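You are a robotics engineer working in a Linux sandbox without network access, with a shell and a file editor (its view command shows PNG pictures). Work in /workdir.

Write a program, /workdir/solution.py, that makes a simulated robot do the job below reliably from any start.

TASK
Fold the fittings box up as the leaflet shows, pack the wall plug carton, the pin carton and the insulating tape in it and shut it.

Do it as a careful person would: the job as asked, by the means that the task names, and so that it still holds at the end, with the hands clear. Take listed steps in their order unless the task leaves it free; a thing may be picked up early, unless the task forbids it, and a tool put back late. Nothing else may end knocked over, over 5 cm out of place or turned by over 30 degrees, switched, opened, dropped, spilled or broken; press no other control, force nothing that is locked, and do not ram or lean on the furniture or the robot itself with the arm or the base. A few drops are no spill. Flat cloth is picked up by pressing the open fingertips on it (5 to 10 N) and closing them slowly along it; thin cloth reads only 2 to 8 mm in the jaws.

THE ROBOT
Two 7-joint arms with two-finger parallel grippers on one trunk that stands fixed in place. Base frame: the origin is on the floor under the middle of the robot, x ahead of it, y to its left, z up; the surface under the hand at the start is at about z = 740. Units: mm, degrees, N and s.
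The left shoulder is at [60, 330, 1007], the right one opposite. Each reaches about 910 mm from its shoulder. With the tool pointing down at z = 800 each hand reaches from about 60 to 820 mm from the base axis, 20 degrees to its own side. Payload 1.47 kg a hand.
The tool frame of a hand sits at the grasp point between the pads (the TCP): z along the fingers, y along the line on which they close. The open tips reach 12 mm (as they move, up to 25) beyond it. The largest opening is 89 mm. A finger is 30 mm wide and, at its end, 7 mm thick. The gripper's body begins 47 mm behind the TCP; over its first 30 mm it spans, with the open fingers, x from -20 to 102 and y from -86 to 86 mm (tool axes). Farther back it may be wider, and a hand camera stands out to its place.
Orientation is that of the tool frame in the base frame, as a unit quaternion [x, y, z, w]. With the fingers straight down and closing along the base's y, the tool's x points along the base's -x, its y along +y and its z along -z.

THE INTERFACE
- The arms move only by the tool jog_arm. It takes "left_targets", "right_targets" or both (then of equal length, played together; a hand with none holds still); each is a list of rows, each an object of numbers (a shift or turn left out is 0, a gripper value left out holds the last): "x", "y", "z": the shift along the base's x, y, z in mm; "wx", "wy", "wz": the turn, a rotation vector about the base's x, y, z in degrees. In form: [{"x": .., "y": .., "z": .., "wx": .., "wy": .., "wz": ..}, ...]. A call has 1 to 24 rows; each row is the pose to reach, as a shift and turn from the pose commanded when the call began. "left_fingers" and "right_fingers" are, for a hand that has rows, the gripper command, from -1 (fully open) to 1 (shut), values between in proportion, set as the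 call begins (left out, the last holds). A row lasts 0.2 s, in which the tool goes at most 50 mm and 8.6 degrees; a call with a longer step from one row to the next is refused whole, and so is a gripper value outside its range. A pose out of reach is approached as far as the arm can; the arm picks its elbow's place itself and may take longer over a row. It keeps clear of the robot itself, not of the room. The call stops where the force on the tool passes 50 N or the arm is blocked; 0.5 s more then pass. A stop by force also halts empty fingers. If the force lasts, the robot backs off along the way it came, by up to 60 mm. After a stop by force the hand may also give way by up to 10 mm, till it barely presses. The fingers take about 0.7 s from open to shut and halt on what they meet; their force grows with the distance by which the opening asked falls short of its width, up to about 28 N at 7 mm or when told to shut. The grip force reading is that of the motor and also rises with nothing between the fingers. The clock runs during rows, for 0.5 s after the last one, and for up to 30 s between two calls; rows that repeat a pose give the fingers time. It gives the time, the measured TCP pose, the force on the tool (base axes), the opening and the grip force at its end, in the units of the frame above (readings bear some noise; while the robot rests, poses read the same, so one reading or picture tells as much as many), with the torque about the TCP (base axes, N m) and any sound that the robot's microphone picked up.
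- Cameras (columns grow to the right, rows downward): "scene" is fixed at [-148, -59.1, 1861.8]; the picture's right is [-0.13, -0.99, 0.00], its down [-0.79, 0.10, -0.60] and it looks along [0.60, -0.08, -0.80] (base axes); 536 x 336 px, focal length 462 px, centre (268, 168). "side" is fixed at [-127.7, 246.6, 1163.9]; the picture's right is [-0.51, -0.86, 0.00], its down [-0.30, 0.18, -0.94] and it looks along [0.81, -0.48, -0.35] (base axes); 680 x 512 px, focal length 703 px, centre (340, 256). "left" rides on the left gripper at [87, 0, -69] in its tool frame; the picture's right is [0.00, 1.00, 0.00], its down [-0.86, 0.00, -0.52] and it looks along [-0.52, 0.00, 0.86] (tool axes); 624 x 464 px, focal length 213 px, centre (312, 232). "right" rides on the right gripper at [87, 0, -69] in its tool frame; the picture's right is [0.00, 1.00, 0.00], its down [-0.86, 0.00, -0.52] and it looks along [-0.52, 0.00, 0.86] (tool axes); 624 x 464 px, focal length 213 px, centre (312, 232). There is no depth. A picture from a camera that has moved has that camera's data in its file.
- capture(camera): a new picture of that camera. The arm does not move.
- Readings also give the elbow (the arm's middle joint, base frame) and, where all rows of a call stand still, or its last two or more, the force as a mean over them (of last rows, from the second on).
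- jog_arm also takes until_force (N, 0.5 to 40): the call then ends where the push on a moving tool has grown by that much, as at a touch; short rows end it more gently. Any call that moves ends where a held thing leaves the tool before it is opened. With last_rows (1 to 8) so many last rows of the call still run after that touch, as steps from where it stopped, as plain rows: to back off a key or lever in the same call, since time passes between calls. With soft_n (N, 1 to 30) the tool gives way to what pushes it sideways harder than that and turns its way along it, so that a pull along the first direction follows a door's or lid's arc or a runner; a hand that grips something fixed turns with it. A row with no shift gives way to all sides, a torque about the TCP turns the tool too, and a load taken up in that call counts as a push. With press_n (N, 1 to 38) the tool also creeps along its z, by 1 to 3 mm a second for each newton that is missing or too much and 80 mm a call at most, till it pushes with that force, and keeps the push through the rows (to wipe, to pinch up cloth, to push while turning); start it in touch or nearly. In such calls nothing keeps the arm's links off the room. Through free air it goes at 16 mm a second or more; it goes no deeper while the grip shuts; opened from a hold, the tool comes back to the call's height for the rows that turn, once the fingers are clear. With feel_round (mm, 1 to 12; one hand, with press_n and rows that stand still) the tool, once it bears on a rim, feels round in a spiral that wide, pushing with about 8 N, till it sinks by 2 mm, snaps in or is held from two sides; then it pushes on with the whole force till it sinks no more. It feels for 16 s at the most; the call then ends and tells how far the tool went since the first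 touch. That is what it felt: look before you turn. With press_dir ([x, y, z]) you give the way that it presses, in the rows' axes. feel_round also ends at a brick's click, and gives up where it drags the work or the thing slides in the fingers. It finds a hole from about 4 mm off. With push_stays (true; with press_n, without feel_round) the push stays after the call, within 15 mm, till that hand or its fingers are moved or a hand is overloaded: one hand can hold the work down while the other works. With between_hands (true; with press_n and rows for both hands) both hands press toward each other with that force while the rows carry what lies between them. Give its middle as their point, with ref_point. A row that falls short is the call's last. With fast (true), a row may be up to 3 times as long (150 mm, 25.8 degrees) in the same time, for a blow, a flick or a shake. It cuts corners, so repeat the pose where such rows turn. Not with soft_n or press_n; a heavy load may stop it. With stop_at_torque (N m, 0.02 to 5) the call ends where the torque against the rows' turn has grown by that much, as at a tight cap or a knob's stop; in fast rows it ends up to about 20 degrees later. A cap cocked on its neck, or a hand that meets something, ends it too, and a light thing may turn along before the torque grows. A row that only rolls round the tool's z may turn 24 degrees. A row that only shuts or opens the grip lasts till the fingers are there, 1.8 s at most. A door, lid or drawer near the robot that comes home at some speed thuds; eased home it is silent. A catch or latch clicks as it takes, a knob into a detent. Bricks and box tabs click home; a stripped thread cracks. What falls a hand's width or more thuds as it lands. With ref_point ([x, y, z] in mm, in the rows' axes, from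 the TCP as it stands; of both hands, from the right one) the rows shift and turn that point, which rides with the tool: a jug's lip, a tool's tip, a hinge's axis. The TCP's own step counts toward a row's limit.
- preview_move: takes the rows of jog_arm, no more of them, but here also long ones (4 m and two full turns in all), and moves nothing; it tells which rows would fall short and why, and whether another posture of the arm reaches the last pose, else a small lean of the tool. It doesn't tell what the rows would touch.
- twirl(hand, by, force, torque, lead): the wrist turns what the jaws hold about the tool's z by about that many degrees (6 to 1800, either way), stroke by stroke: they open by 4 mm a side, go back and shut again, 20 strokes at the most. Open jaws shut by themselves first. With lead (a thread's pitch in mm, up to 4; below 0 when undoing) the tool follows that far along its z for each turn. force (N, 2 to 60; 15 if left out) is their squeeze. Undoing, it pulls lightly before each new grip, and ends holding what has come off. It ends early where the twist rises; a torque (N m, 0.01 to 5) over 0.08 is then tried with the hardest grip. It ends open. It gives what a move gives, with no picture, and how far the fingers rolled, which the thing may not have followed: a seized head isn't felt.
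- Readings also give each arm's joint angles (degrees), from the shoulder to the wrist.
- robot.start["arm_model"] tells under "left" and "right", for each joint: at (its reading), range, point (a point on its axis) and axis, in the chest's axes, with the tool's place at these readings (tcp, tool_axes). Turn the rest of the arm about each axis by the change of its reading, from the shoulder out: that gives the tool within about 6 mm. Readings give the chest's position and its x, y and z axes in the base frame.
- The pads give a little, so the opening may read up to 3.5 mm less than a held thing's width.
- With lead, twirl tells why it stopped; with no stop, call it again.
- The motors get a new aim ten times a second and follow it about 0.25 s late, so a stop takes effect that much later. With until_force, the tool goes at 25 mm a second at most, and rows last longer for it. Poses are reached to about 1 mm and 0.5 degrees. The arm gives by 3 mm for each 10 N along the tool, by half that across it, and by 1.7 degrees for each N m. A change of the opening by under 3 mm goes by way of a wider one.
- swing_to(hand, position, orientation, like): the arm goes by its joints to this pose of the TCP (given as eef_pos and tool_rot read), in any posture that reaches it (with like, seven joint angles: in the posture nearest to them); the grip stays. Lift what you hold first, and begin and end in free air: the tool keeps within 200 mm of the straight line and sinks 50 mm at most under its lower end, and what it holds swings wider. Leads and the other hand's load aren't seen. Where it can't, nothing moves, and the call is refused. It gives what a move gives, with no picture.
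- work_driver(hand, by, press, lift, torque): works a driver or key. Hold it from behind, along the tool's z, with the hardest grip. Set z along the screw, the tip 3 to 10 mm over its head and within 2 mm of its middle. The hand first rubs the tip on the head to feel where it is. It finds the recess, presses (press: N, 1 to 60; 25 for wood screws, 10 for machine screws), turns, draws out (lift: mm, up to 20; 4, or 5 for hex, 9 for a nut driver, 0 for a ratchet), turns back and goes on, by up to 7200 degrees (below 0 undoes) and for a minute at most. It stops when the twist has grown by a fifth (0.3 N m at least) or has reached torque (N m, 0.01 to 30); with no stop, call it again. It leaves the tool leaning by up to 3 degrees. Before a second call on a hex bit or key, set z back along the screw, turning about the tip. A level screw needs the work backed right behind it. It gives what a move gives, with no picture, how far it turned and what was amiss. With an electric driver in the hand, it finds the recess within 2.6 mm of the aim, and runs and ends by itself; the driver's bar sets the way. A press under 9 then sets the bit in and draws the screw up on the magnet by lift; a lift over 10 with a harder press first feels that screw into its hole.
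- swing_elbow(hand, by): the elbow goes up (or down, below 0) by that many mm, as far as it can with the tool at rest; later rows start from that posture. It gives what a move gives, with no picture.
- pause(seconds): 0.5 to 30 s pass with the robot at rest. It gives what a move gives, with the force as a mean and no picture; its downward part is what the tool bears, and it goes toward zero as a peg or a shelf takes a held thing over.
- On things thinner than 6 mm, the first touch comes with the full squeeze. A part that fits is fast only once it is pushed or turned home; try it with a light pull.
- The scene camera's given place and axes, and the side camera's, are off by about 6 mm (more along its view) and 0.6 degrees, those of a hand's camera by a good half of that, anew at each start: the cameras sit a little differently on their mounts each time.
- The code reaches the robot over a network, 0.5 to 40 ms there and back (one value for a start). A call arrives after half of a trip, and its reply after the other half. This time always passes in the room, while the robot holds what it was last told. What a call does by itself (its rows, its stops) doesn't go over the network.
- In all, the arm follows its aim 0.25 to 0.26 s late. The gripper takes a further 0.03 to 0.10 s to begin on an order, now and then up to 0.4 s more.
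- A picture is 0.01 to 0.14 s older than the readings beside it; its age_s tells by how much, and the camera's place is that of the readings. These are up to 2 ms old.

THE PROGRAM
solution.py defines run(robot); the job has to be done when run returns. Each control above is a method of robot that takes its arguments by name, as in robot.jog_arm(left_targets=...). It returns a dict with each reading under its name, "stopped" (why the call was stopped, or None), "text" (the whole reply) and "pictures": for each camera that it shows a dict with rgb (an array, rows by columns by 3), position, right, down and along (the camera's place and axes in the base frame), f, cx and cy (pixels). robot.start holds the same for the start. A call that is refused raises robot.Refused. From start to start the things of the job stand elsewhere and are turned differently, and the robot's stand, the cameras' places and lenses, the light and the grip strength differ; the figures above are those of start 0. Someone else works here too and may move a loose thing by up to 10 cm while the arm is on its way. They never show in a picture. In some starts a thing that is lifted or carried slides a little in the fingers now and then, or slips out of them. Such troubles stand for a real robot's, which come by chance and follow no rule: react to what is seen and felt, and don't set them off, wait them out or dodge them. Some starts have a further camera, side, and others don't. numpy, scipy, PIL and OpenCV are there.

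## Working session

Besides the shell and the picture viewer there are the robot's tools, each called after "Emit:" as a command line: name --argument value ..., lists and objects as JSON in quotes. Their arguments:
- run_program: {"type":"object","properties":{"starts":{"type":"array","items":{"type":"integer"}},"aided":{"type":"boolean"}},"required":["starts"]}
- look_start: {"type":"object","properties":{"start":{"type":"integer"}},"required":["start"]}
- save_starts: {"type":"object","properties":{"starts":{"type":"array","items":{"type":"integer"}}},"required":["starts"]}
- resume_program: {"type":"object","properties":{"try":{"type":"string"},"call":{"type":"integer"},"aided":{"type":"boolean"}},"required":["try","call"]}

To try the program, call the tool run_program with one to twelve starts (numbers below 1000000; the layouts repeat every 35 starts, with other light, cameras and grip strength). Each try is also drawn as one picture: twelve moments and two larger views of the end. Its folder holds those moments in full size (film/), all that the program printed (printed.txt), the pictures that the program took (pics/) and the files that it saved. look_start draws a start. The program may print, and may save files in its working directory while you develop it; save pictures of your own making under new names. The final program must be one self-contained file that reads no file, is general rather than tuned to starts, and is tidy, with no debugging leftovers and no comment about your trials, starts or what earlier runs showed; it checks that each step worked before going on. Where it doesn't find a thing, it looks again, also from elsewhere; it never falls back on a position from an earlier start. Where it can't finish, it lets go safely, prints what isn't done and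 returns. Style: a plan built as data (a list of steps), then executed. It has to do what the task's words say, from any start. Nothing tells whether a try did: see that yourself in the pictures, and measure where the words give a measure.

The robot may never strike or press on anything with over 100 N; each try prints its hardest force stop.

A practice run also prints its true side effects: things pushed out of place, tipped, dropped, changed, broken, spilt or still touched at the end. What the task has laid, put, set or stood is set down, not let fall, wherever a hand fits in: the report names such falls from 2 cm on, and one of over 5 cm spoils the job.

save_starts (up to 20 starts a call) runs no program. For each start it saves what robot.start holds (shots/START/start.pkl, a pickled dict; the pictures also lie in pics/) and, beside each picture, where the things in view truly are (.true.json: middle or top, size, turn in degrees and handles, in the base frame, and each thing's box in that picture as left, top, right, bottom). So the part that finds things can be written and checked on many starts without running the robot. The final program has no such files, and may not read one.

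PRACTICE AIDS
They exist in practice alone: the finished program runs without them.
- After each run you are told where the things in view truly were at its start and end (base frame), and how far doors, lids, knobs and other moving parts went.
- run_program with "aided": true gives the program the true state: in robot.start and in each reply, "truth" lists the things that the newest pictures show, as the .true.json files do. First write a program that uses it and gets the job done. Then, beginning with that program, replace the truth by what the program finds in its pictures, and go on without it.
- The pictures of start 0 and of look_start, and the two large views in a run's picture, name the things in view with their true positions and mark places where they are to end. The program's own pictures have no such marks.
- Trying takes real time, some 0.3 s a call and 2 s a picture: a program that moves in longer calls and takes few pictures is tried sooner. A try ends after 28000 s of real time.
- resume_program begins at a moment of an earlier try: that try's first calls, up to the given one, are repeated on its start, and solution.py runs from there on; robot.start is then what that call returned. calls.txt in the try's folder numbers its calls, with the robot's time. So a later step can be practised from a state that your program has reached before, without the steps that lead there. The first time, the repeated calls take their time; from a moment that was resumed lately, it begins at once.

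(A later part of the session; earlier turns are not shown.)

```bash
cd /workdir; ls w; wc -l w/*.py
```

```text
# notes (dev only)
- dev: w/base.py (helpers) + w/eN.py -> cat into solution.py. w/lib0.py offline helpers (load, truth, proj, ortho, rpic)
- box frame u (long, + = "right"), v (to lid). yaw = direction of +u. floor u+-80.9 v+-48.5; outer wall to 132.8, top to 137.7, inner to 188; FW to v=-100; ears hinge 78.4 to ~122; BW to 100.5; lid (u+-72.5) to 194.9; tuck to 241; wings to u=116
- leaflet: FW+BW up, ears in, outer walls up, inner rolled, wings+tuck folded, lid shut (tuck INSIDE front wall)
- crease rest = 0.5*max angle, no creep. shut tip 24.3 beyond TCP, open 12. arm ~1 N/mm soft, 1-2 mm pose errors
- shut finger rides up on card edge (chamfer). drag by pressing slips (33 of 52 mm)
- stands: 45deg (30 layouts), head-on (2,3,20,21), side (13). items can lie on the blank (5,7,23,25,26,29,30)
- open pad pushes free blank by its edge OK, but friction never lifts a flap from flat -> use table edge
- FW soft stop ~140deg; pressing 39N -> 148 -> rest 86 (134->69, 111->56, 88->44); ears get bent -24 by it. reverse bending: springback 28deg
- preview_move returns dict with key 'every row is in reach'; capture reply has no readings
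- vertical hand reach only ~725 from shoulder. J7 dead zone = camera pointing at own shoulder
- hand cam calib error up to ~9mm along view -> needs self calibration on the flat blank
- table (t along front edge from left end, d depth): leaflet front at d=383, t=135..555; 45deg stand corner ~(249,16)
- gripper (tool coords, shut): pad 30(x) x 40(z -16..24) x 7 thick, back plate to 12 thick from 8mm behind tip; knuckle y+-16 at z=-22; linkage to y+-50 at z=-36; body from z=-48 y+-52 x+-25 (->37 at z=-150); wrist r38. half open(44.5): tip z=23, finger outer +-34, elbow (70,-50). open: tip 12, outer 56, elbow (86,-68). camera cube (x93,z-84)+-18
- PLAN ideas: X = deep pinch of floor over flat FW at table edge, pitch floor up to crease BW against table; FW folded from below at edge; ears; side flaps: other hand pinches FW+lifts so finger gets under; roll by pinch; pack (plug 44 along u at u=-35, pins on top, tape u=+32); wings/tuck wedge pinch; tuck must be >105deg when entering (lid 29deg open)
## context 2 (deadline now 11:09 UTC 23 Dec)
PLAN v2: drag; R deep pinch; BW overfold over the TABLE EDGE (floor vertical, hinge 33 below top); R re-pinch FW only, pitch 90 = holder;
 L: left ears, left flap roll + squeeze (keeps pinch = holder); R: right ears, right roll; pack; wings/tuck/lid
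a.png
b.png
base.py
core.py
dev.py
devrun.py
e1.py
e2.py
e3.py
e4.py
e5.py
e6.py
e7.py
e8.py
e9.py
kin.py
lib0.py
m1.py
m2.py
mk.sh
mock.py
model.py
mont.py
o1.py
o2.py
o3.py
o4.py
off.py
p1.py
p2.py
steps.py
steps_034.py
   76 w/base.py
  170 w/core.py
   32 w/dev.py
   25 w/devrun.py
   12 w/e1.py
   26 w/e2.py
   32 w/e3.py
   25 w/e4.py
   18 w/e5.py
   24 w/e6.py
   12 w/e7.py
   29 w/e8.py
   19 w/e9.py
   83 w/kin.py
   22 w/lib0.py
   13 w/m1.py
    7 w/m2.py
   77 w/mock.py
   26 w/model.py
   11 w/mont.py
   19 w/o1.py
    2 w/o2.py
   12 w/o3.py
   12 w/o4.py
   44 w/off.py
  120 w/p1.py
  199 w/p2.py
  133 w/steps.py
  133 w/steps_034.py
 1413 total
```

```bash
cd /workdir/w; cat p1.py p2.py model.py
```

```text
import itertools
import math

import cv2
import numpy as np
from scipy.spatial.transform import Rotation

X, Y, Z = np.eye(3)
HANDS = ('left', 'right')
OTHER = {'left': 'right', 'right': 'left'}
SIDE = {'left': -1, 'right': 1}
TIP = 24.3          # the shut fingertips' reach beyond the TCP
WIDE = 88.8         # the largest opening


class Failed(Exception):
    """A step did not work."""


# ---------------------------------------------------------------- poses

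def vec(*values):
    return np.array(values, float)


def unit(v):
    return np.asarray(v, float) / np.linalg.norm(v)


def cos_sin(degrees):
    return math.cos(math.radians(degrees)), math.sin(math.radians(degrees))


def rot(axis, degrees):
    return Rotation.from_rotvec(unit(axis) * math.radians(degrees)).as_matrix()


def aim(fingers, camera):
    """The tool's axes from the way the fingers point and the side its camera is on."""
    z = unit(fingers)
    x = unit(camera - z * (camera @ z))
    return np.column_stack([x, np.cross(z, x), z])


def lean(toward, tilt, camera):
    """Fingers down, the camera at one bearing, the wrist then tilted toward another."""
    c, s = cos_sin(toward)
    return rot((-s, c, 0), tilt) @ aim(-Z, vec(*cos_sin(camera), 0))


class Pose:
    """A place and a turn. `a * b` chains poses, `a(points)` maps points, `a + d` shifts."""

    def __init__(self, p=(0, 0, 0), R=None):
        self.p = np.array(p, float)
        self.R = np.eye(3) if R is None else R

    def __mul__(self, other):
        return Pose(self.p + self.R @ other.p, self.R @ other.R)

    def __call__(self, *point):
        return self.p + np.asarray(point[0] if len(point) == 1 else point, float) @ self.R.T

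    def __add__(self, shift):
        return Pose(self.p + shift, self.R)

    def inv(self):
        return Pose(-self.R.T @ self.p, self.R.T)

    @property
    def yaw(self):
        return math.degrees(math.atan2(self.R[1, 0], self.R[0, 0]))


def flat(x, y, yaw, z=0.0):
    return Pose((x, y, z), rot(Z, yaw))


def about(point, axis, degrees):
    R = rot(axis, degrees)
    return Pose(point - R @ np.asarray(point, float), R)


def reach_of(width):
    return np.interp(width, (0, WIDE / 2, WIDE), (TIP, TIP - 1.3, 12))


def tip(point, R, width=0.0, finger=0):
    """The TCP pose that puts the fingertips' middle (or that of the +y or -y finger) at a point."""
    return Pose(point - reach_of(width) * R[:, 2] - finger * width / 2 * R[:, 1], R)


def sided(pose, side):
    """A pose meant for the box's left side, mirrored if it is wanted on the right."""
    if side == 'left':
        return pose
    M = np.diag([-1.0, 1, 1])
    return Pose(M @ pose.p, M @ pose.R @ np.diag([1.0, -1, 1]))


def turn_between(a, b):
    return Rotation.from_matrix(b.R @ a.R.T).as_rotvec()


def gap(a, b):
    return np.linalg.norm(a.p - b.p), math.degrees(np.linalg.norm(turn_between(a, b)))


def mix(a, b, t):
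    return Pose(a.p + (b.p - a.p) * t, Rotation.from_rotvec(turn_between(a, b) * t).as_matrix() @ a.R)


def steps_between(a, b, step, turn):
    far, angle = gap(a, b)
    return max(1, math.ceil(max(far / step, angle / turn) - 1e-6))


def box_distance(points, low, high):
    return np.linalg.norm(np.maximum(np.maximum(low - points, points - high), 0), axis=-1)


# ---------------------------------------------------------------- arms

class Arm:
    """One arm's kinematics, for many postures (rows of joint angles) at a time."""

    HAND = np.array([(0, 0, -247, 55), (0, 0, -190, 45), (0, 0, -140, 48), (0, -24, -105, 32), (0, 24, -105, 32),
                     (0, -24, -75, 30), (0, 24, -75, 30), (93, 0, -84, 28), (0, 0, 0, 20)], float)
    RADII = np.r_[[55] * 4, [48] * 4, 70, HAND[:, 3]]
    LINKS = 11          # so many of the balls belong to the arm and wrist, the rest to the hand

    def __init__(self, model, chest):
        self.zero, self.limits = np.radians(model['at']), np.radians(model['range'])
        self.points, self.axes = chest(model['point']), np.array([chest.R @ unit(a) for a in model['axis']])
        self.tool = chest * Pose(model['tcp'], np.array(model['tool_axes']).T)
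        self.shoulder = self.points[1]
        self.cross = [np.cross(np.eye(3), a) for a in self.axes]

    def chain(self, q):
        R, t = np.tile(np.eye(3), (len(q), 1, 1)), np.zeros((len(q), 3))
        points, axes = [], []
        for i, K in enumerate(self.cross):
            points.append(R @ self.points[i] + t)
            axes.append(R @ self.axes[i])
            d = (q[:, i] - self.zero[i])[:, None, None]
            R = R @ (np.eye(3) + np.sin(d) * K + (1 - np.cos(d)) * (K @ K))
            t = points[-1] - R @ self.points[i]
        return R @ self.tool.p + t, R @ self.tool.R, np.stack(points, 1), np.stack(axes, 1)

    def follow(self, q, goal, rounds=4, stride=0.25):
        """The least joint motion toward a pose, as the robot makes it, and the miss in mm."""
        for k in range(rounds + 1):
            p, R, points, axes = self.chain(q)
            miss = np.c_[(goal.p - p) / 200, Rotation.from_matrix(goal.R @ R.transpose(0, 2, 1)).as_rotvec()]
            if k == rounds:
                return q, 200 * np.linalg.norm(miss, axis=1)
            Jt = np.concatenate([np.cross(axes, p[:, None] - points) / 200, axes], 2)
            dq = (Jt @ np.linalg.solve(Jt.transpose(0, 2, 1) @ Jt + 0.001 * np.eye(6), miss[..., None]))[..., 0]
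            q = q + dq * np.minimum(1, stride / (np.abs(dq).max(1, keepdims=True) + 1e-9))

    def postures(self, pose):
        """A spread of postures that reach a pose."""
        d = pose(0, 0, -247) - self.shoulder
        bearing = math.degrees(math.atan2(d[1], d[0])) * self.axes[0, 2]
        seeds = [(bearing - 0.8 * swing, lift, swing, 115, fore, bend, roll) for swing in range(-100, 101, 25)
                 for lift in (-25, 35) for fore, bend in ((0, 70), (90, 50), (-90, 50), (0, -50)) for roll in (-90, 90)]
        q, miss = self.follow(np.radians(seeds), pose, 30, 0.4)
        q = (q + math.pi) % math.tau - math.pi
        q = q[(miss < 1) & (self.leeway(q) > 4)]
        return q[np.unique(np.round(q / 0.25), axis=0, return_index=True)[1]]

    def leeway(self, q):
        return np.degrees(np.minimum(q - self.limits[:, 0], self.limits[:, 1] - q)).min(1)

    def balls(self, q):
        """The middles of the balls that stand for the arm and the hand."""
        p, R, points, axes = self.chain(q)
        shoulder, elbow, wrist = points[:, 1], points[:, 3], points[:, 5]
        along = axes[:, 4] * np.sign(np.sum(axes[:, 4] * (wrist - elbow), 1, keepdims=True))
        links = [shoulder + (elbow - shoulder) * t for t in (0, 0.33, 0.66, 1)] + [wrist - along * d for d in (270, 200, 135, 70, 0)]
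        return np.concatenate([np.stack(links, 1), p[:, None] + self.HAND[:, :3] @ R.transpose(0, 2, 1)], 1)


class Rig:
    """The robot's two arms: moves by absolute poses, and postures chosen for the work ahead."""

    def __init__(self, robot):
        self.robot, self.last = robot, robot.start
        chest = Pose(robot.start['chest position'], np.array(robot.start['chest axes']).T)
        self.arm = {h: Arm(robot.start['arm_model'][h], chest) for h in HANDS}
        self.aimed = {h: self.at(h) for h in HANDS}
        self.solids = {}        # name: (pose, low corner, high corner) of what the arms must clear

    def call(self, control, **arguments):
        reply = getattr(self.robot, control)(**arguments)
        if 'time' in reply:
            self.last = reply
        return reply

    def at(self, hand):
        return Pose(self.last[hand + '_eef_pos'], Rotation.from_quat(self.last[hand + '_tool_rot']).as_matrix())

    def joints(self, hand):
        return np.radians([self.last[hand + '_joint angles']])

    def force(self, hand):
        return np.array(self.last.get(hand + '_mean force', self.last[hand + '_ft_force']))

    def width(self, hand):
        return self.last[hand + '_gripper_width']

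    def picture(self, camera):
        return self.call('capture', camera=camera)['pictures'][camera]

    def wait(self, seconds):
        self.call('pause', seconds=seconds)

    def move(self, ways, widths=None, step=40.0, turn=8.0, **options):
        """Takes the hands through their poses together. Returns why it was stopped, if it was."""
        ways = {h: [way] if isinstance(way, Pose) else list(way) for h, way in ways.items()}
        goals = [{h: way[min(i, len(way) - 1)] for h, way in ways.items()} for i in range(max(map(len, ways.values())))]
        options.update({h + '_fingers': float(np.clip(1 - 2 * w / WIDE, -1, 1)) for h, w in (widths or {}).items()})
        for _ in range(40):
            rows, before = [], self.aimed
            for goal in goals:
                n = max(steps_between(before[h], goal[h], step, turn) for h in ways)
                rows += [{h: mix(before[h], goal[h], k / n) for h in ways} for k in range(1, n + 1)]
                before = goal
            rows, goals = rows[:24], rows[24:]
            for h in ways:
                shifts = (np.r_[row[h].p - self.aimed[h].p, np.degrees(turn_between(self.aimed[h], row[h]))] for row in rows)
                options[h + '_targets'] = [dict(zip(('x', 'y', 'z', 'wx', 'wy', 'wz'), map(float, s))) for s in shifts]
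            stopped = self.call('jog_arm', **options)['stopped']
            if stopped:
                self.wait(0.5)
                self.aimed.update({h: self.at(h) for h in ways})
                if 'left the tool' not in stopped:
                    return stopped
                off = [sum(far + 3 * angle for far, angle in (gap(self.aimed[h], row[h]) for h in ways)) for row in rows]
                goals = rows[min(int(np.argmin(off)) + 1, len(rows) - 1):] + goals
                continue
            self.aimed.update(rows[-1])
            for h in ways:
                far, angle = gap(self.at(h), self.aimed[h])
                if max(far, angle) > 5 + np.linalg.norm(self.force(h)):
                    self.aimed[h] = self.at(h)
                    return f'the {h} arm fell short by {far:.0f} mm and {angle:.0f} degrees'
            if not goals:
                return None
        return 'stopped again and again'

    def both(self, ways, widths=None, **options):
        stopped = self.move(ways, widths, **options)
        if stopped:
            raise Failed(stopped)

    def go(self, hand, way, width=None, **options):
        self.both({hand: way}, None if width is None else {hand: width}, **options)

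    def grip(self, hand, width):
        self.go(hand, self.aimed[hand], width)

    def crowding(self, hand, q, whole=False):
        """A penalty for each posture whose links (or hand too) come near the room or the other arm."""
        arm, other = self.arm[hand], self.arm[OTHER[hand]]
        n = None if whole else arm.LINKS
        balls, radii = arm.balls(q)[:, :n], arm.RADII[:n]
        theirs = other.balls(self.joints(OTHER[hand]))[0]
        room = (np.linalg.norm(balls[:, :, None] - theirs, axis=3) - other.RADII).min(2)
        for pose, low, high in self.solids.values():
            room = np.minimum(room, box_distance(pose.inv()(balls), low, high))
        room[:, 7:] = np.minimum(room[:, 7:], box_distance(balls[:, 7:] - arm.shoulder, vec(-50, -50, -300), vec(50, 50, 50)))
        return np.maximum(0, 50 - (room - radii).min(1)) ** 2 / 25

    def rate(self, hand, q, way):
        """How badly each posture would fare along a way."""
        arm = self.arm[hand]
        worst = np.zeros((4, len(q)))
        for a, b in zip(way, way[1:] + way[-1:]):
            n = steps_between(a, b, 48, 8)
            far, angle = gap(a, b)
            for k in range(1, n + 1):
                before, (q, miss) = q, arm.follow(q, mix(a, b, k / n), 3)
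                speed = np.degrees(np.abs(q - before)).max(1) * 8 / max(angle / n, far / n / 6, 2)
                worst = np.maximum(worst, [30 * np.maximum(0, miss - 1.5), np.maximum(0, 22 - arm.leeway(q)) ** 2 / 8,
                                           np.maximum(0, speed - 14) ** 2 / 15, self.crowding(hand, q)])
        return worst.sum(0)

    def best_posture(self, hand, way):
        """The posture in which to begin a way, and its penalty, the swing into it included."""
        arm, now = self.arm[hand], self.joints(hand)
        q = np.vstack([arm.postures(way[0]), arm.follow(now, way[0], 20)[0]])
        floor = min(self.at(hand).p[2], way[0].p[2]) - 25
        swing = np.zeros(len(q))
        for t in np.linspace(0.1, 0.9, 9):
            between = now + (q - now) * t
            p = arm.chain(between)[0]
            astray = np.linalg.norm(p - mix(self.at(hand), way[0], t).p, axis=1)
            swing = np.maximum(swing, self.crowding(hand, between, True) + np.maximum(0, floor - p[:, 2]) + np.maximum(0, astray - 130))
        cost = self.rate(hand, q, way) + swing + 2.0 * np.abs(q - now).max(1) + 1.5 * np.abs(q[:, 2])
        return q[np.argsort(cost)], np.sort(cost)

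    def enter(self, hand, way):
        """Swings the arm through free air to the first pose of a way, in a posture that suits all of it."""
        postures, costs = self.best_posture(hand, way)
        for q, cost in zip(postures[:6], costs):
            if cost > costs[0] + 40 or cost > 250:
                break
            try:
                stopped = self.call('swing_to', hand=hand, position=way[0].p.tolist(), like=np.degrees(q).tolist(),
                                    orientation=Rotation.from_matrix(way[0].R).as_quat().tolist())['stopped']
            except self.robot.Refused:
                continue
            self.aimed[hand] = self.at(hand) if stopped else way[0]
            if stopped:
                raise Failed(stopped)
            return
        raise Failed(f'the {hand} arm finds no way to its work')


def mirrored(pts): return pts + [(-u, v) for u, v in pts[::-1]]
# panel: parent, a point of its crease, the crease's direction (right-handed for folding up), outline
PANELS = {
    'floor': (None, None, None, mirrored([(80.9, -48.6), (80.9, 48.3)])),
    'front': ('floor', (0, -48.6), -X, mirrored([(78.4, -48.6), (78.4, -100), (10, -100), (7, -93), (0, -90)])),
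    'back': ('floor', (0, 48.3), X, mirrored([(78.4, 48.3), (78.4, 100.5)])),
    'lid': ('back', (0, 100.5), X, mirrored([(72.5, 100.5), (72.5, 194.9)])),
    'tuck': ('lid', (0, 194.9), X, mirrored([(68, 194.9), (67.5, 222), (65, 231.5), (58.5, 238.5), (49, 241)])),
}
for _n, _s in (('left', -1), ('right', 1)):
    for _k, (_p, _u, _o) in {
        'front ear': ('front', 78.4, [(78.4, -51), (118, -51), (122, -56), (122, -83), (101, -98), (78.4, -98.5)]),
        'back ear': ('back', 78.4, [(78.4, 51), (118, 51), (122, 56), (122, 83), (101, 98), (78.4, 98.5)]),
        'outer': ('floor', 80.9, [(80.9, -49), (132.8, -49), (132.8, 49), (80.9, 49)]),
        'top': (_n + ' outer', 132.8, [(132.8, -46.5), (137.7, -46.5), (137.7, 46.5), (132.8, 46.5)]),
        'inner': (_n + ' top', 137.7, [(137.7, -46.5), (187, -43.5), (187, 43.5), (137.7, 46.5)]),
        'wing': ('lid', 72.5, [(72.5, 103), (85, 107), (97, 116), (108, 129), (116, 145), (116, 177), (72.5, 193)]),
    }.items():
        PANELS[f'{_n} {_k}'] = (_p, (_s * _u, 0), -_s * Y, [(_s * u, v) for u, v in _o])

def panel_poses(folds):
    poses = {}
    for name, (parent, at, axis, _) in PANELS.items():
        poses[name] = poses[parent] * about((*at, 1), axis, folds.get(name, 0)) if parent else Pose()
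    return poses
```

```bash
cd /workdir/w; cat dev.py steps.py devrun.py mk.sh
```

```text
import pickle, os, time
np.set_printoptions(precision=1, suppress=True, linewidth=200)
class DevRig(Rig):
    n = 0; T = None
    def __init__(self, robot):
        super().__init__(robot); self.T = {}; self.note(robot.start)
    def note(self, rep):
        for t in rep.get('truth') or []: self.T[t['name'].replace('fittings box ', '')] = dict(t, t=self.last['time'])
    def call(self, control, **a):
        self.n += 1
        try: rep = super().call(control, **a)
        except self.robot.Refused as e: print('  REFUSED', control, str(e)[:200]); raise
        self.note(rep)
        if rep.get('stopped') and 'as much as was asked' not in rep['stopped']: print('  stopped:', rep['stopped'][:130])
        for l in rep.get('text', '').split('\n'):
            if not l.startswith(('time', 'left', 'right', 'chest', 'stopped', 'picture', 'hardest', 'stops so', 'taken')) and l.strip(): print('  TXT', l[:200])
        if control == 'swing_to' and np.abs(np.array(a['like']) - self.last[a['hand'] + '_joint angles']).max() > 8: print('  swing wanted', np.round(a['like']), 'got', self.J(a['hand']))
        return rep
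    def best_posture(self, hand, way):
        q, c = super().best_posture(hand, way)
        if c[0] > 25: print('  posture', hand, np.round(np.degrees(q[0])), 'cost', round(c[0]))
        return q, c
    def box(self):
        t = self.T['fittings box']; return flat(*t['centre'][:2], t['yaw'], 740)
    def J(self, h): return np.round(self.last[h + '_joint angles']).astype(int)
    def log(self, tag='', B=None):
        if 'fittings box' not in self.T: return print(tag)
        sh = lambda n: ''.join(w[0] for w in n.replace('wing', 'G').split()).upper()
        t = self.T['fittings box']
        where = (np.round(B.inv()(t['centre'])).astype(int), round(t['yaw'] - B.yaw)) if B else (t['centre'], t['yaw'])
        print(f"{tag} [{self.n}]", ' '.join(f"{sh(n)}={t['now']:.0f}" + ('' if t['t'] == self.last['time'] else '?') for n, t in sorted(self.T.items()) if abs(t.get('now', 0)) > 2.5), '|', *where, t['tilt'], 'F', *(np.round(self.force(h)).astype(int) for h in HANDS), 'w', self.width('left'), self.width('right'))

def high(pose, z=900.): return Pose(np.r_[pose.p[:2], max(z, pose.p[2])], pose.R)
def room(g, T):
    g.solids.update(table=(T, vec(0, 0, -740), vec(1400, 580, -20)), wall=(T, vec(-1000, 580, -740), vec(2000, 700, 2000)),
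                    leaflet=(T * Pose((0, 383, 0), rot(X, -27)), vec(135, 0, 0), vec(555, 100, 300)), base=(Pose(), vec(-150, -430, 0), vec(160, 430, 745)))
def drag(g, S):
    T = S.setdefault('T', flat(253, -8, -45, 740) * Pose((0, 11, 0))); B = g.box(); room(g, T)
    g.enter('right', [Pose((400, -400, 1000), lean(0, 0, T.yaw))])
    RO = lean(180, 20, 0); P = B * tip((-20, 10, 10), RO, 44.4)
    g.enter('left', [high(P), P, P + T.R @ vec(0, -170, 0)])
    g.go('left', P, 44.4); g.go('left', [P + vec(0, 0, -14)] * 3); g.log('press')
    for i in range(4):
        d0 = T.inv()(g.box()(40, -30, 0))[1] + 12
        if d0 < 4 or (i and 'mock' in S): break
        g.go('left', g.aimed['left'] + T.R @ vec(0, -d0, 0), step=10); g.log(f'drag {d0:.0f}')
    c = g.aimed['left']; g.go('left', [c + 30 * Z, c + T.R @ vec(-130, 120, 170)]); g.picture('left')

DEEP = tip((40, -33, 1), aim(Y, X))
BWH = vec(0, 48.3, 1)
HOLD = tip((45, -75, 1), aim(rot(Z, 15) @ Y, X))
FWH = vec(0, -48.6, 1)
def holder(B, a=90): return B * about(FWH, X, -a) * HOLD
def bwways(T, t=300):
    def pose(al, be, r=43):
        c, s_ = cos_sin(be)
        return T * Pose((t, -r * c - s_, -r * s_ + c), rot(X, -al)) * Pose(-BWH) * DEEP
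    def on(al, d, dz=0): return T * Pose((t, d, 1 + dz), rot(X, -al)) * Pose(-BWH) * DEEP
    there = [on(5, 55, 1), on(20, 30), on(45, -10), on(60, -40)] + [pose(60, be) for be in (20, 40, 60, 76)]
    back = [pose(a, 82) + T.R @ vec(0, -4 - (60 - a) / 5, 0) for a in (45, 30, 15, 0)] + [on(0, -25, 12), on(0, 68, 12), on(0, 68, 0)]
    return there, [pose(60, be) for be in (82, 86, 90, 94)], back
WL = flat(545, -140, -70, 740)
def raising(B, W): return [holder(mix(B, W, t), 90 * t) for t in np.linspace(0, 1, 11)]
def pinch(g, S):
    B = g.box(); pre = B * DEEP + B.R @ vec(0, -90, 0)
    there, press, back = bwways(S['T'])
    g.enter('right', [high(pre, 830), pre, B * DEEP] + there + back + raising(back[-1] * DEEP.inv(), WL))
    g.go('right', pre, 26)
    g.go('right', B * DEEP, step=15); g.grip('right', 0); g.log(f'grasp {g.J("right")}', B)

def backwall(g, S):
    there, press, back = bwways(S['T'])
    g.go('right', there, step=25); g.log(f'130 {g.J("right")}')
    for P in press:
        g.go('right', P, step=8)
        if np.linalg.norm(g.force('right')) > 10: break
    g.log('pressed'); g.wait(5)
    g.go('right', press[0], step=10); g.go('right', back, step=15)
    S['B'] = g.aimed['right'] * DEEP.inv(); g.log('', S['B'])

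def frontwall(g, S):
    way = raising(S['B'], WL)
    g.grip('right', 16)
    g.go('right', way[0], step=15); g.grip('right', 0); g.log('regrip', S['B'])
    S['B'] = WL
    g.go('right', way[1:]); g.log(f'up {g.J("right")}', WL)

def earpose(back, a, out=0.):
    s = -1 if back else 1; c, sn = cos_sin(a); r = np.interp(a, [20, 60, 120, 145], [30, 21, 21, 30])
    tilt, yaw, z = (55, np.interp(a, [0, 70, 140], [-15, 0, 10]), 16) if back else (45, 0, 13)
    K = vec(-78.4, -48.5 * s + (4 if back else 0), z) + r * vec(-c, s * sn, 0) + (1 + out) * vec(-sn, -s * c, 0)
    return tip(K + rot(Z, yaw) @ vec(-4, s * 15 * np.clip((a - 90) / 15, -1, 1), 0), rot(Z, yaw) @ lean(180, tilt, -90))
def poke(u, v, z, tilt=50, yaw=0): return tip((u, v, z), rot(Z, yaw) @ lean(180, tilt, -90))
def earways(back):
    P = lambda *a: earpose(back, *a)
    return [P(0, 10) + vec(-45, 0, 15), P(0, 10)] + [P(a) for a in (20, 40, 60, 75, 90, 105, 120, 135, 150, 172 if back else 165)], [P(a, 3) for a in (145, 120, 105, 90)] + [P(90) + vec(-70, 0, 15)]
def seen(g):
    B = g.box(); return B
def ears(g, S, h, nudging):
    B = S['B'] = seen(g); W = lambda way: [B * sided(p, h) for p in way]
    (bi, bo), (fi, fo) = earways(1), earways(0)
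    N = lambda u, v, z: poke(u, v, z, 58, -20)
    nudge = [N(-150, 90, 30), N(-74, 90, 24), N(-66, 70, 26), N(-66, 63, 26), N(-66, 63, 26), N(-66, 66, 26), N(-66, 70, 26), N(-66, 74, 26), N(-74, 90, 24), N(-160, 90, 30)] if nudging else []
    g.enter(h, W([high(bo[-1] + vec(-30, 0, 0), 120)] + bi + bo + fi + fo + nudge)); g.grip(h, 0)
    for there, back in ((bi, bo), (fi, fo)):
        g.go(h, W(there), step=20); g.picture(h); g.log(f'in {g.J(h)}', B); g.wait(4)
        g.go(h, W(back), step=20); g.log('rest', B)
    if nudging:
        g.go(h, W(nudge[:5]), step=25); g.picture(h); g.log('nudge', B); g.go(h, W(nudge[5:]), step=25); g.picture(h); g.log('nudged', B)
    g.go(h, W([poke(-190, 20, 110)]))
def leftears(g, S): ears(g, S, 'left', True)
WR = flat(520, -80, -100, 740)
def let_go(g, h, w):
    g.move({h: g.aimed[h]}, {h: w}); g.aimed[h] = g.at(h)
def earpinch(g, S):
    h = 'left'; B = S['B'] = seen(g)
    P = tip((-77.5, 9, 16), lean(-90, 38, -90)); A = lambda d: about((-78, -7, 26), X, -d) * P + vec(0, 0, -4)
    g.enter(h, [B * P + 80 * Z, B * P, B * A(38), WR * A(38)])
    g.go(h, B * P + 50 * Z, 24); g.go(h, B * P, step=20); g.picture(h); g.log(f'astride {g.J(h)}', B)
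    g.grip(h, 0); g.log('pinched', B)
    for d in (0, 10, 20, 30, 38):
        g.go(h, B * A(d), turn=4); g.log(f"{d}", B)
    let_go(g, 'right', 25); g.go('right', g.aimed['right'] + 110 * Z); g.go(h, g.aimed[h] + 3 * Z); g.picture(h); g.log('R open', B)
    g.go('right', g.aimed['right'] + B.R @ vec(80, -60, 40))
    shift(g, S, h, WR)
def shift(g, S, h, W):
    held = seen(g).inv() * g.aimed[h]
    g.go(h, W * held); g.picture(h); g.log(f'moved {g.J(h)}', W); S['B'] = W
def rightears(g, S): ears(g, S, 'right', False)

def rollpose(u, z, tilt, w): return tip((u, 0, z), lean(180, tilt, -90), w, -1)
def outpose(u, z, tilt, w): return tip((u, 0, z), lean(180, tilt, -90), w, 1)
def roll(g, S, h, then=()):
    B = S['B'] = seen(g); o = OTHER[h]; sg = -SIDE[h]
    P = lambda *a: B * sided(rollpose(*a), h); O = lambda *a: B * sided(outpose(*a), h)
    held = g.aimed[o]
    g.enter(h, [P(-215, 110, 52, 0), P(-215, 12, 52, 0), P(-128, 66, 45, 0), O(-84, 33, 45, 40), O(-83, 14, 0, 40)] + [W * sided(outpose(-82, 25, 0, 7), h) for W in then])
    g.go(h, [P(-215, 12, 52, 0)], 0)
    g.go(o, B * about((sg * 81, 0, 0), Y, sg * 9) * B.inv() * held, turn=4); g.picture(h); g.log('tilted', B)
    g.go(h, P(-176, 12, 52, 0), step=20)
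    g.both({o: held, h: P(-168, 28, 52, 0)}, turn=4); g.log('under', B)
    g.go(h, [P(-150, 50, 50, 0), P(-128, 66, 45, 0)], step=15); g.log(f'raised {g.J(h)}', B)
    g.go(h, P(-122, 66, 45, 40), 40)
    g.go(h, P(-90, 66, 45, 40), step=15); g.log('mid', B)
    g.go(h, O(-84.5, 33, 45, 40), step=15); g.log('wall up', B)
    g.go(h, [O(-83, 28, 30, 40), O(-83, 22, 15, 40)], step=10, turn=5); g.log('15', B)
    g.go(h, [O(-83, 14, 0, 40)], step=10, turn=5); g.log(f'over {g.J(h)}', B); g.picture(h)
    g.go(h, O(-82.5, 12, 0, 20), 20); g.grip(h, 20); g.log(20, B)
    g.go(h, O(-82, 12, 0, 7), 0); g.grip(h, 0); g.log('shut', B)
    g.grip(h, 20); g.go(h, O(-88, 70, 0, 20)); g.log('open', B); g.picture(h)
    g.go(h, O(-78, 62, 0, 0), 0); g.go(h, O(-78, 46, 0, 0), step=5); g.log('ridge', B)
    g.go(h, O(-78, 66, 0, 0)); g.log('off', B)
def wallhold(g, S, h):
    B = seen(g); P = B * sided(tip((-78.5, 0, 22), lean(0, 0, -90)), h)
    g.go(h, P + 45 * Z, 24); g.go(h, P, step=20); g.grip(h, 0); g.log('wall held', B)
def rightroll(g, S):
    roll(g, S, 'right', [WL]); wallhold(g, S, 'right')
    let_go(g, 'left', 24); g.go('left', g.aimed['left'] + 110 * Z); g.picture('left'); g.log('L open', S['B'])
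    g.go('left', g.aimed['left'] + S['B'].R @ vec(-80, -30, 30))
    shift(g, S, 'right', WL)
def leftroll(g, S):
    roll(g, S, 'left'); let_go(g, 'right', 24); g.go('right', g.aimed['right'] + 110 * Z); g.go('left', g.aimed['left'] + 70 * Z); g.wait(3); g.picture('left'); g.picture('right'); g.log('free', S['B'])

STEPS = [drag, pinch, backwall, frontwall, leftears, earpinch, rightears, rightroll, leftroll]

def run(robot):
    if RESUME:
        st = pickle.load(open(f'/workdir/runs/{RESUME}/state_{FIRST}.pkl', 'rb'))
        class Again:
            Refused = robot.Refused
            start = {**st['last'], 'arm_model': st['model'], **robot.start}
            def __getattr__(s, k): return getattr(robot, k)
        g = DevRig(Again()); g.n = st['n']; g.aimed = {h: Pose(*v) for h, v in st['cmd'].items()}
        g.T = {**st['T'], **g.T}; g.solids = {k: (Pose(*v[0]), *v[1:]) for k, v in st['solids'].items()}
        S = {k: Pose(*v[1:]) if isinstance(v, tuple) and v and isinstance(v[0], str) else v for k, v in st['S'].items()}
    else:
        g = DevRig(robot); S = {}
    names = [f.__name__ for f in STEPS]
    def save(name):
        pickle.dump(dict(model=g.robot.start['arm_model'], n=g.n, cmd={h: (c.p, c.R) for h, c in g.aimed.items()}, T=g.T, last={k: v for k, v in g.last.items() if k != 'pictures'},
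                         solids={k: ((v[0].p, v[0].R), *v[1:]) for k, v in g.solids.items()},
                         S={k: ('pose', v.p, v.R) if isinstance(v, Pose) else v for k, v in S.items()}), open(f'state_{name}.pkl', 'wb'))
        print('==', name, 'call', g.n)
    i0 = names.index(FIRST) if RESUME else 0; i1 = names.index(LAST) + 1
    for f in STEPS[i0:i1]:
        save(f.__name__)
        try: f(g, S)
        except Failed as e: print('FAILED', e, g.J('left'), g.J('right')); return
    save(names[i1] if i1 < len(names) else 'end')
#!/bin/bash
# mk.sh LAST [RUN FIRST]
cd /workdir
cat w/p1.py w/p2.py w/model.py w/dev.py w/steps.py > solution.py
if [ -n "$2" ]; then R=$(basename runs/$2_*); [ -f runs/$R/state_$3.pkl ] || cp runs/$R/state_end.pkl runs/$R/state_$3.pkl
 echo "RESUME, FIRST, LAST = '$R', '$3', '$1'" >> solution.py; python3 -c "import pickle;print('$R','call',pickle.load(open('runs/$R/state_$3.pkl','rb'))['n'])"
else echo "RESUME, FIRST, LAST = None, None, '$1'" >> solution.py; fi
cat w/devrun.py >> solution.py
python3 -m py_compile solution.py
```

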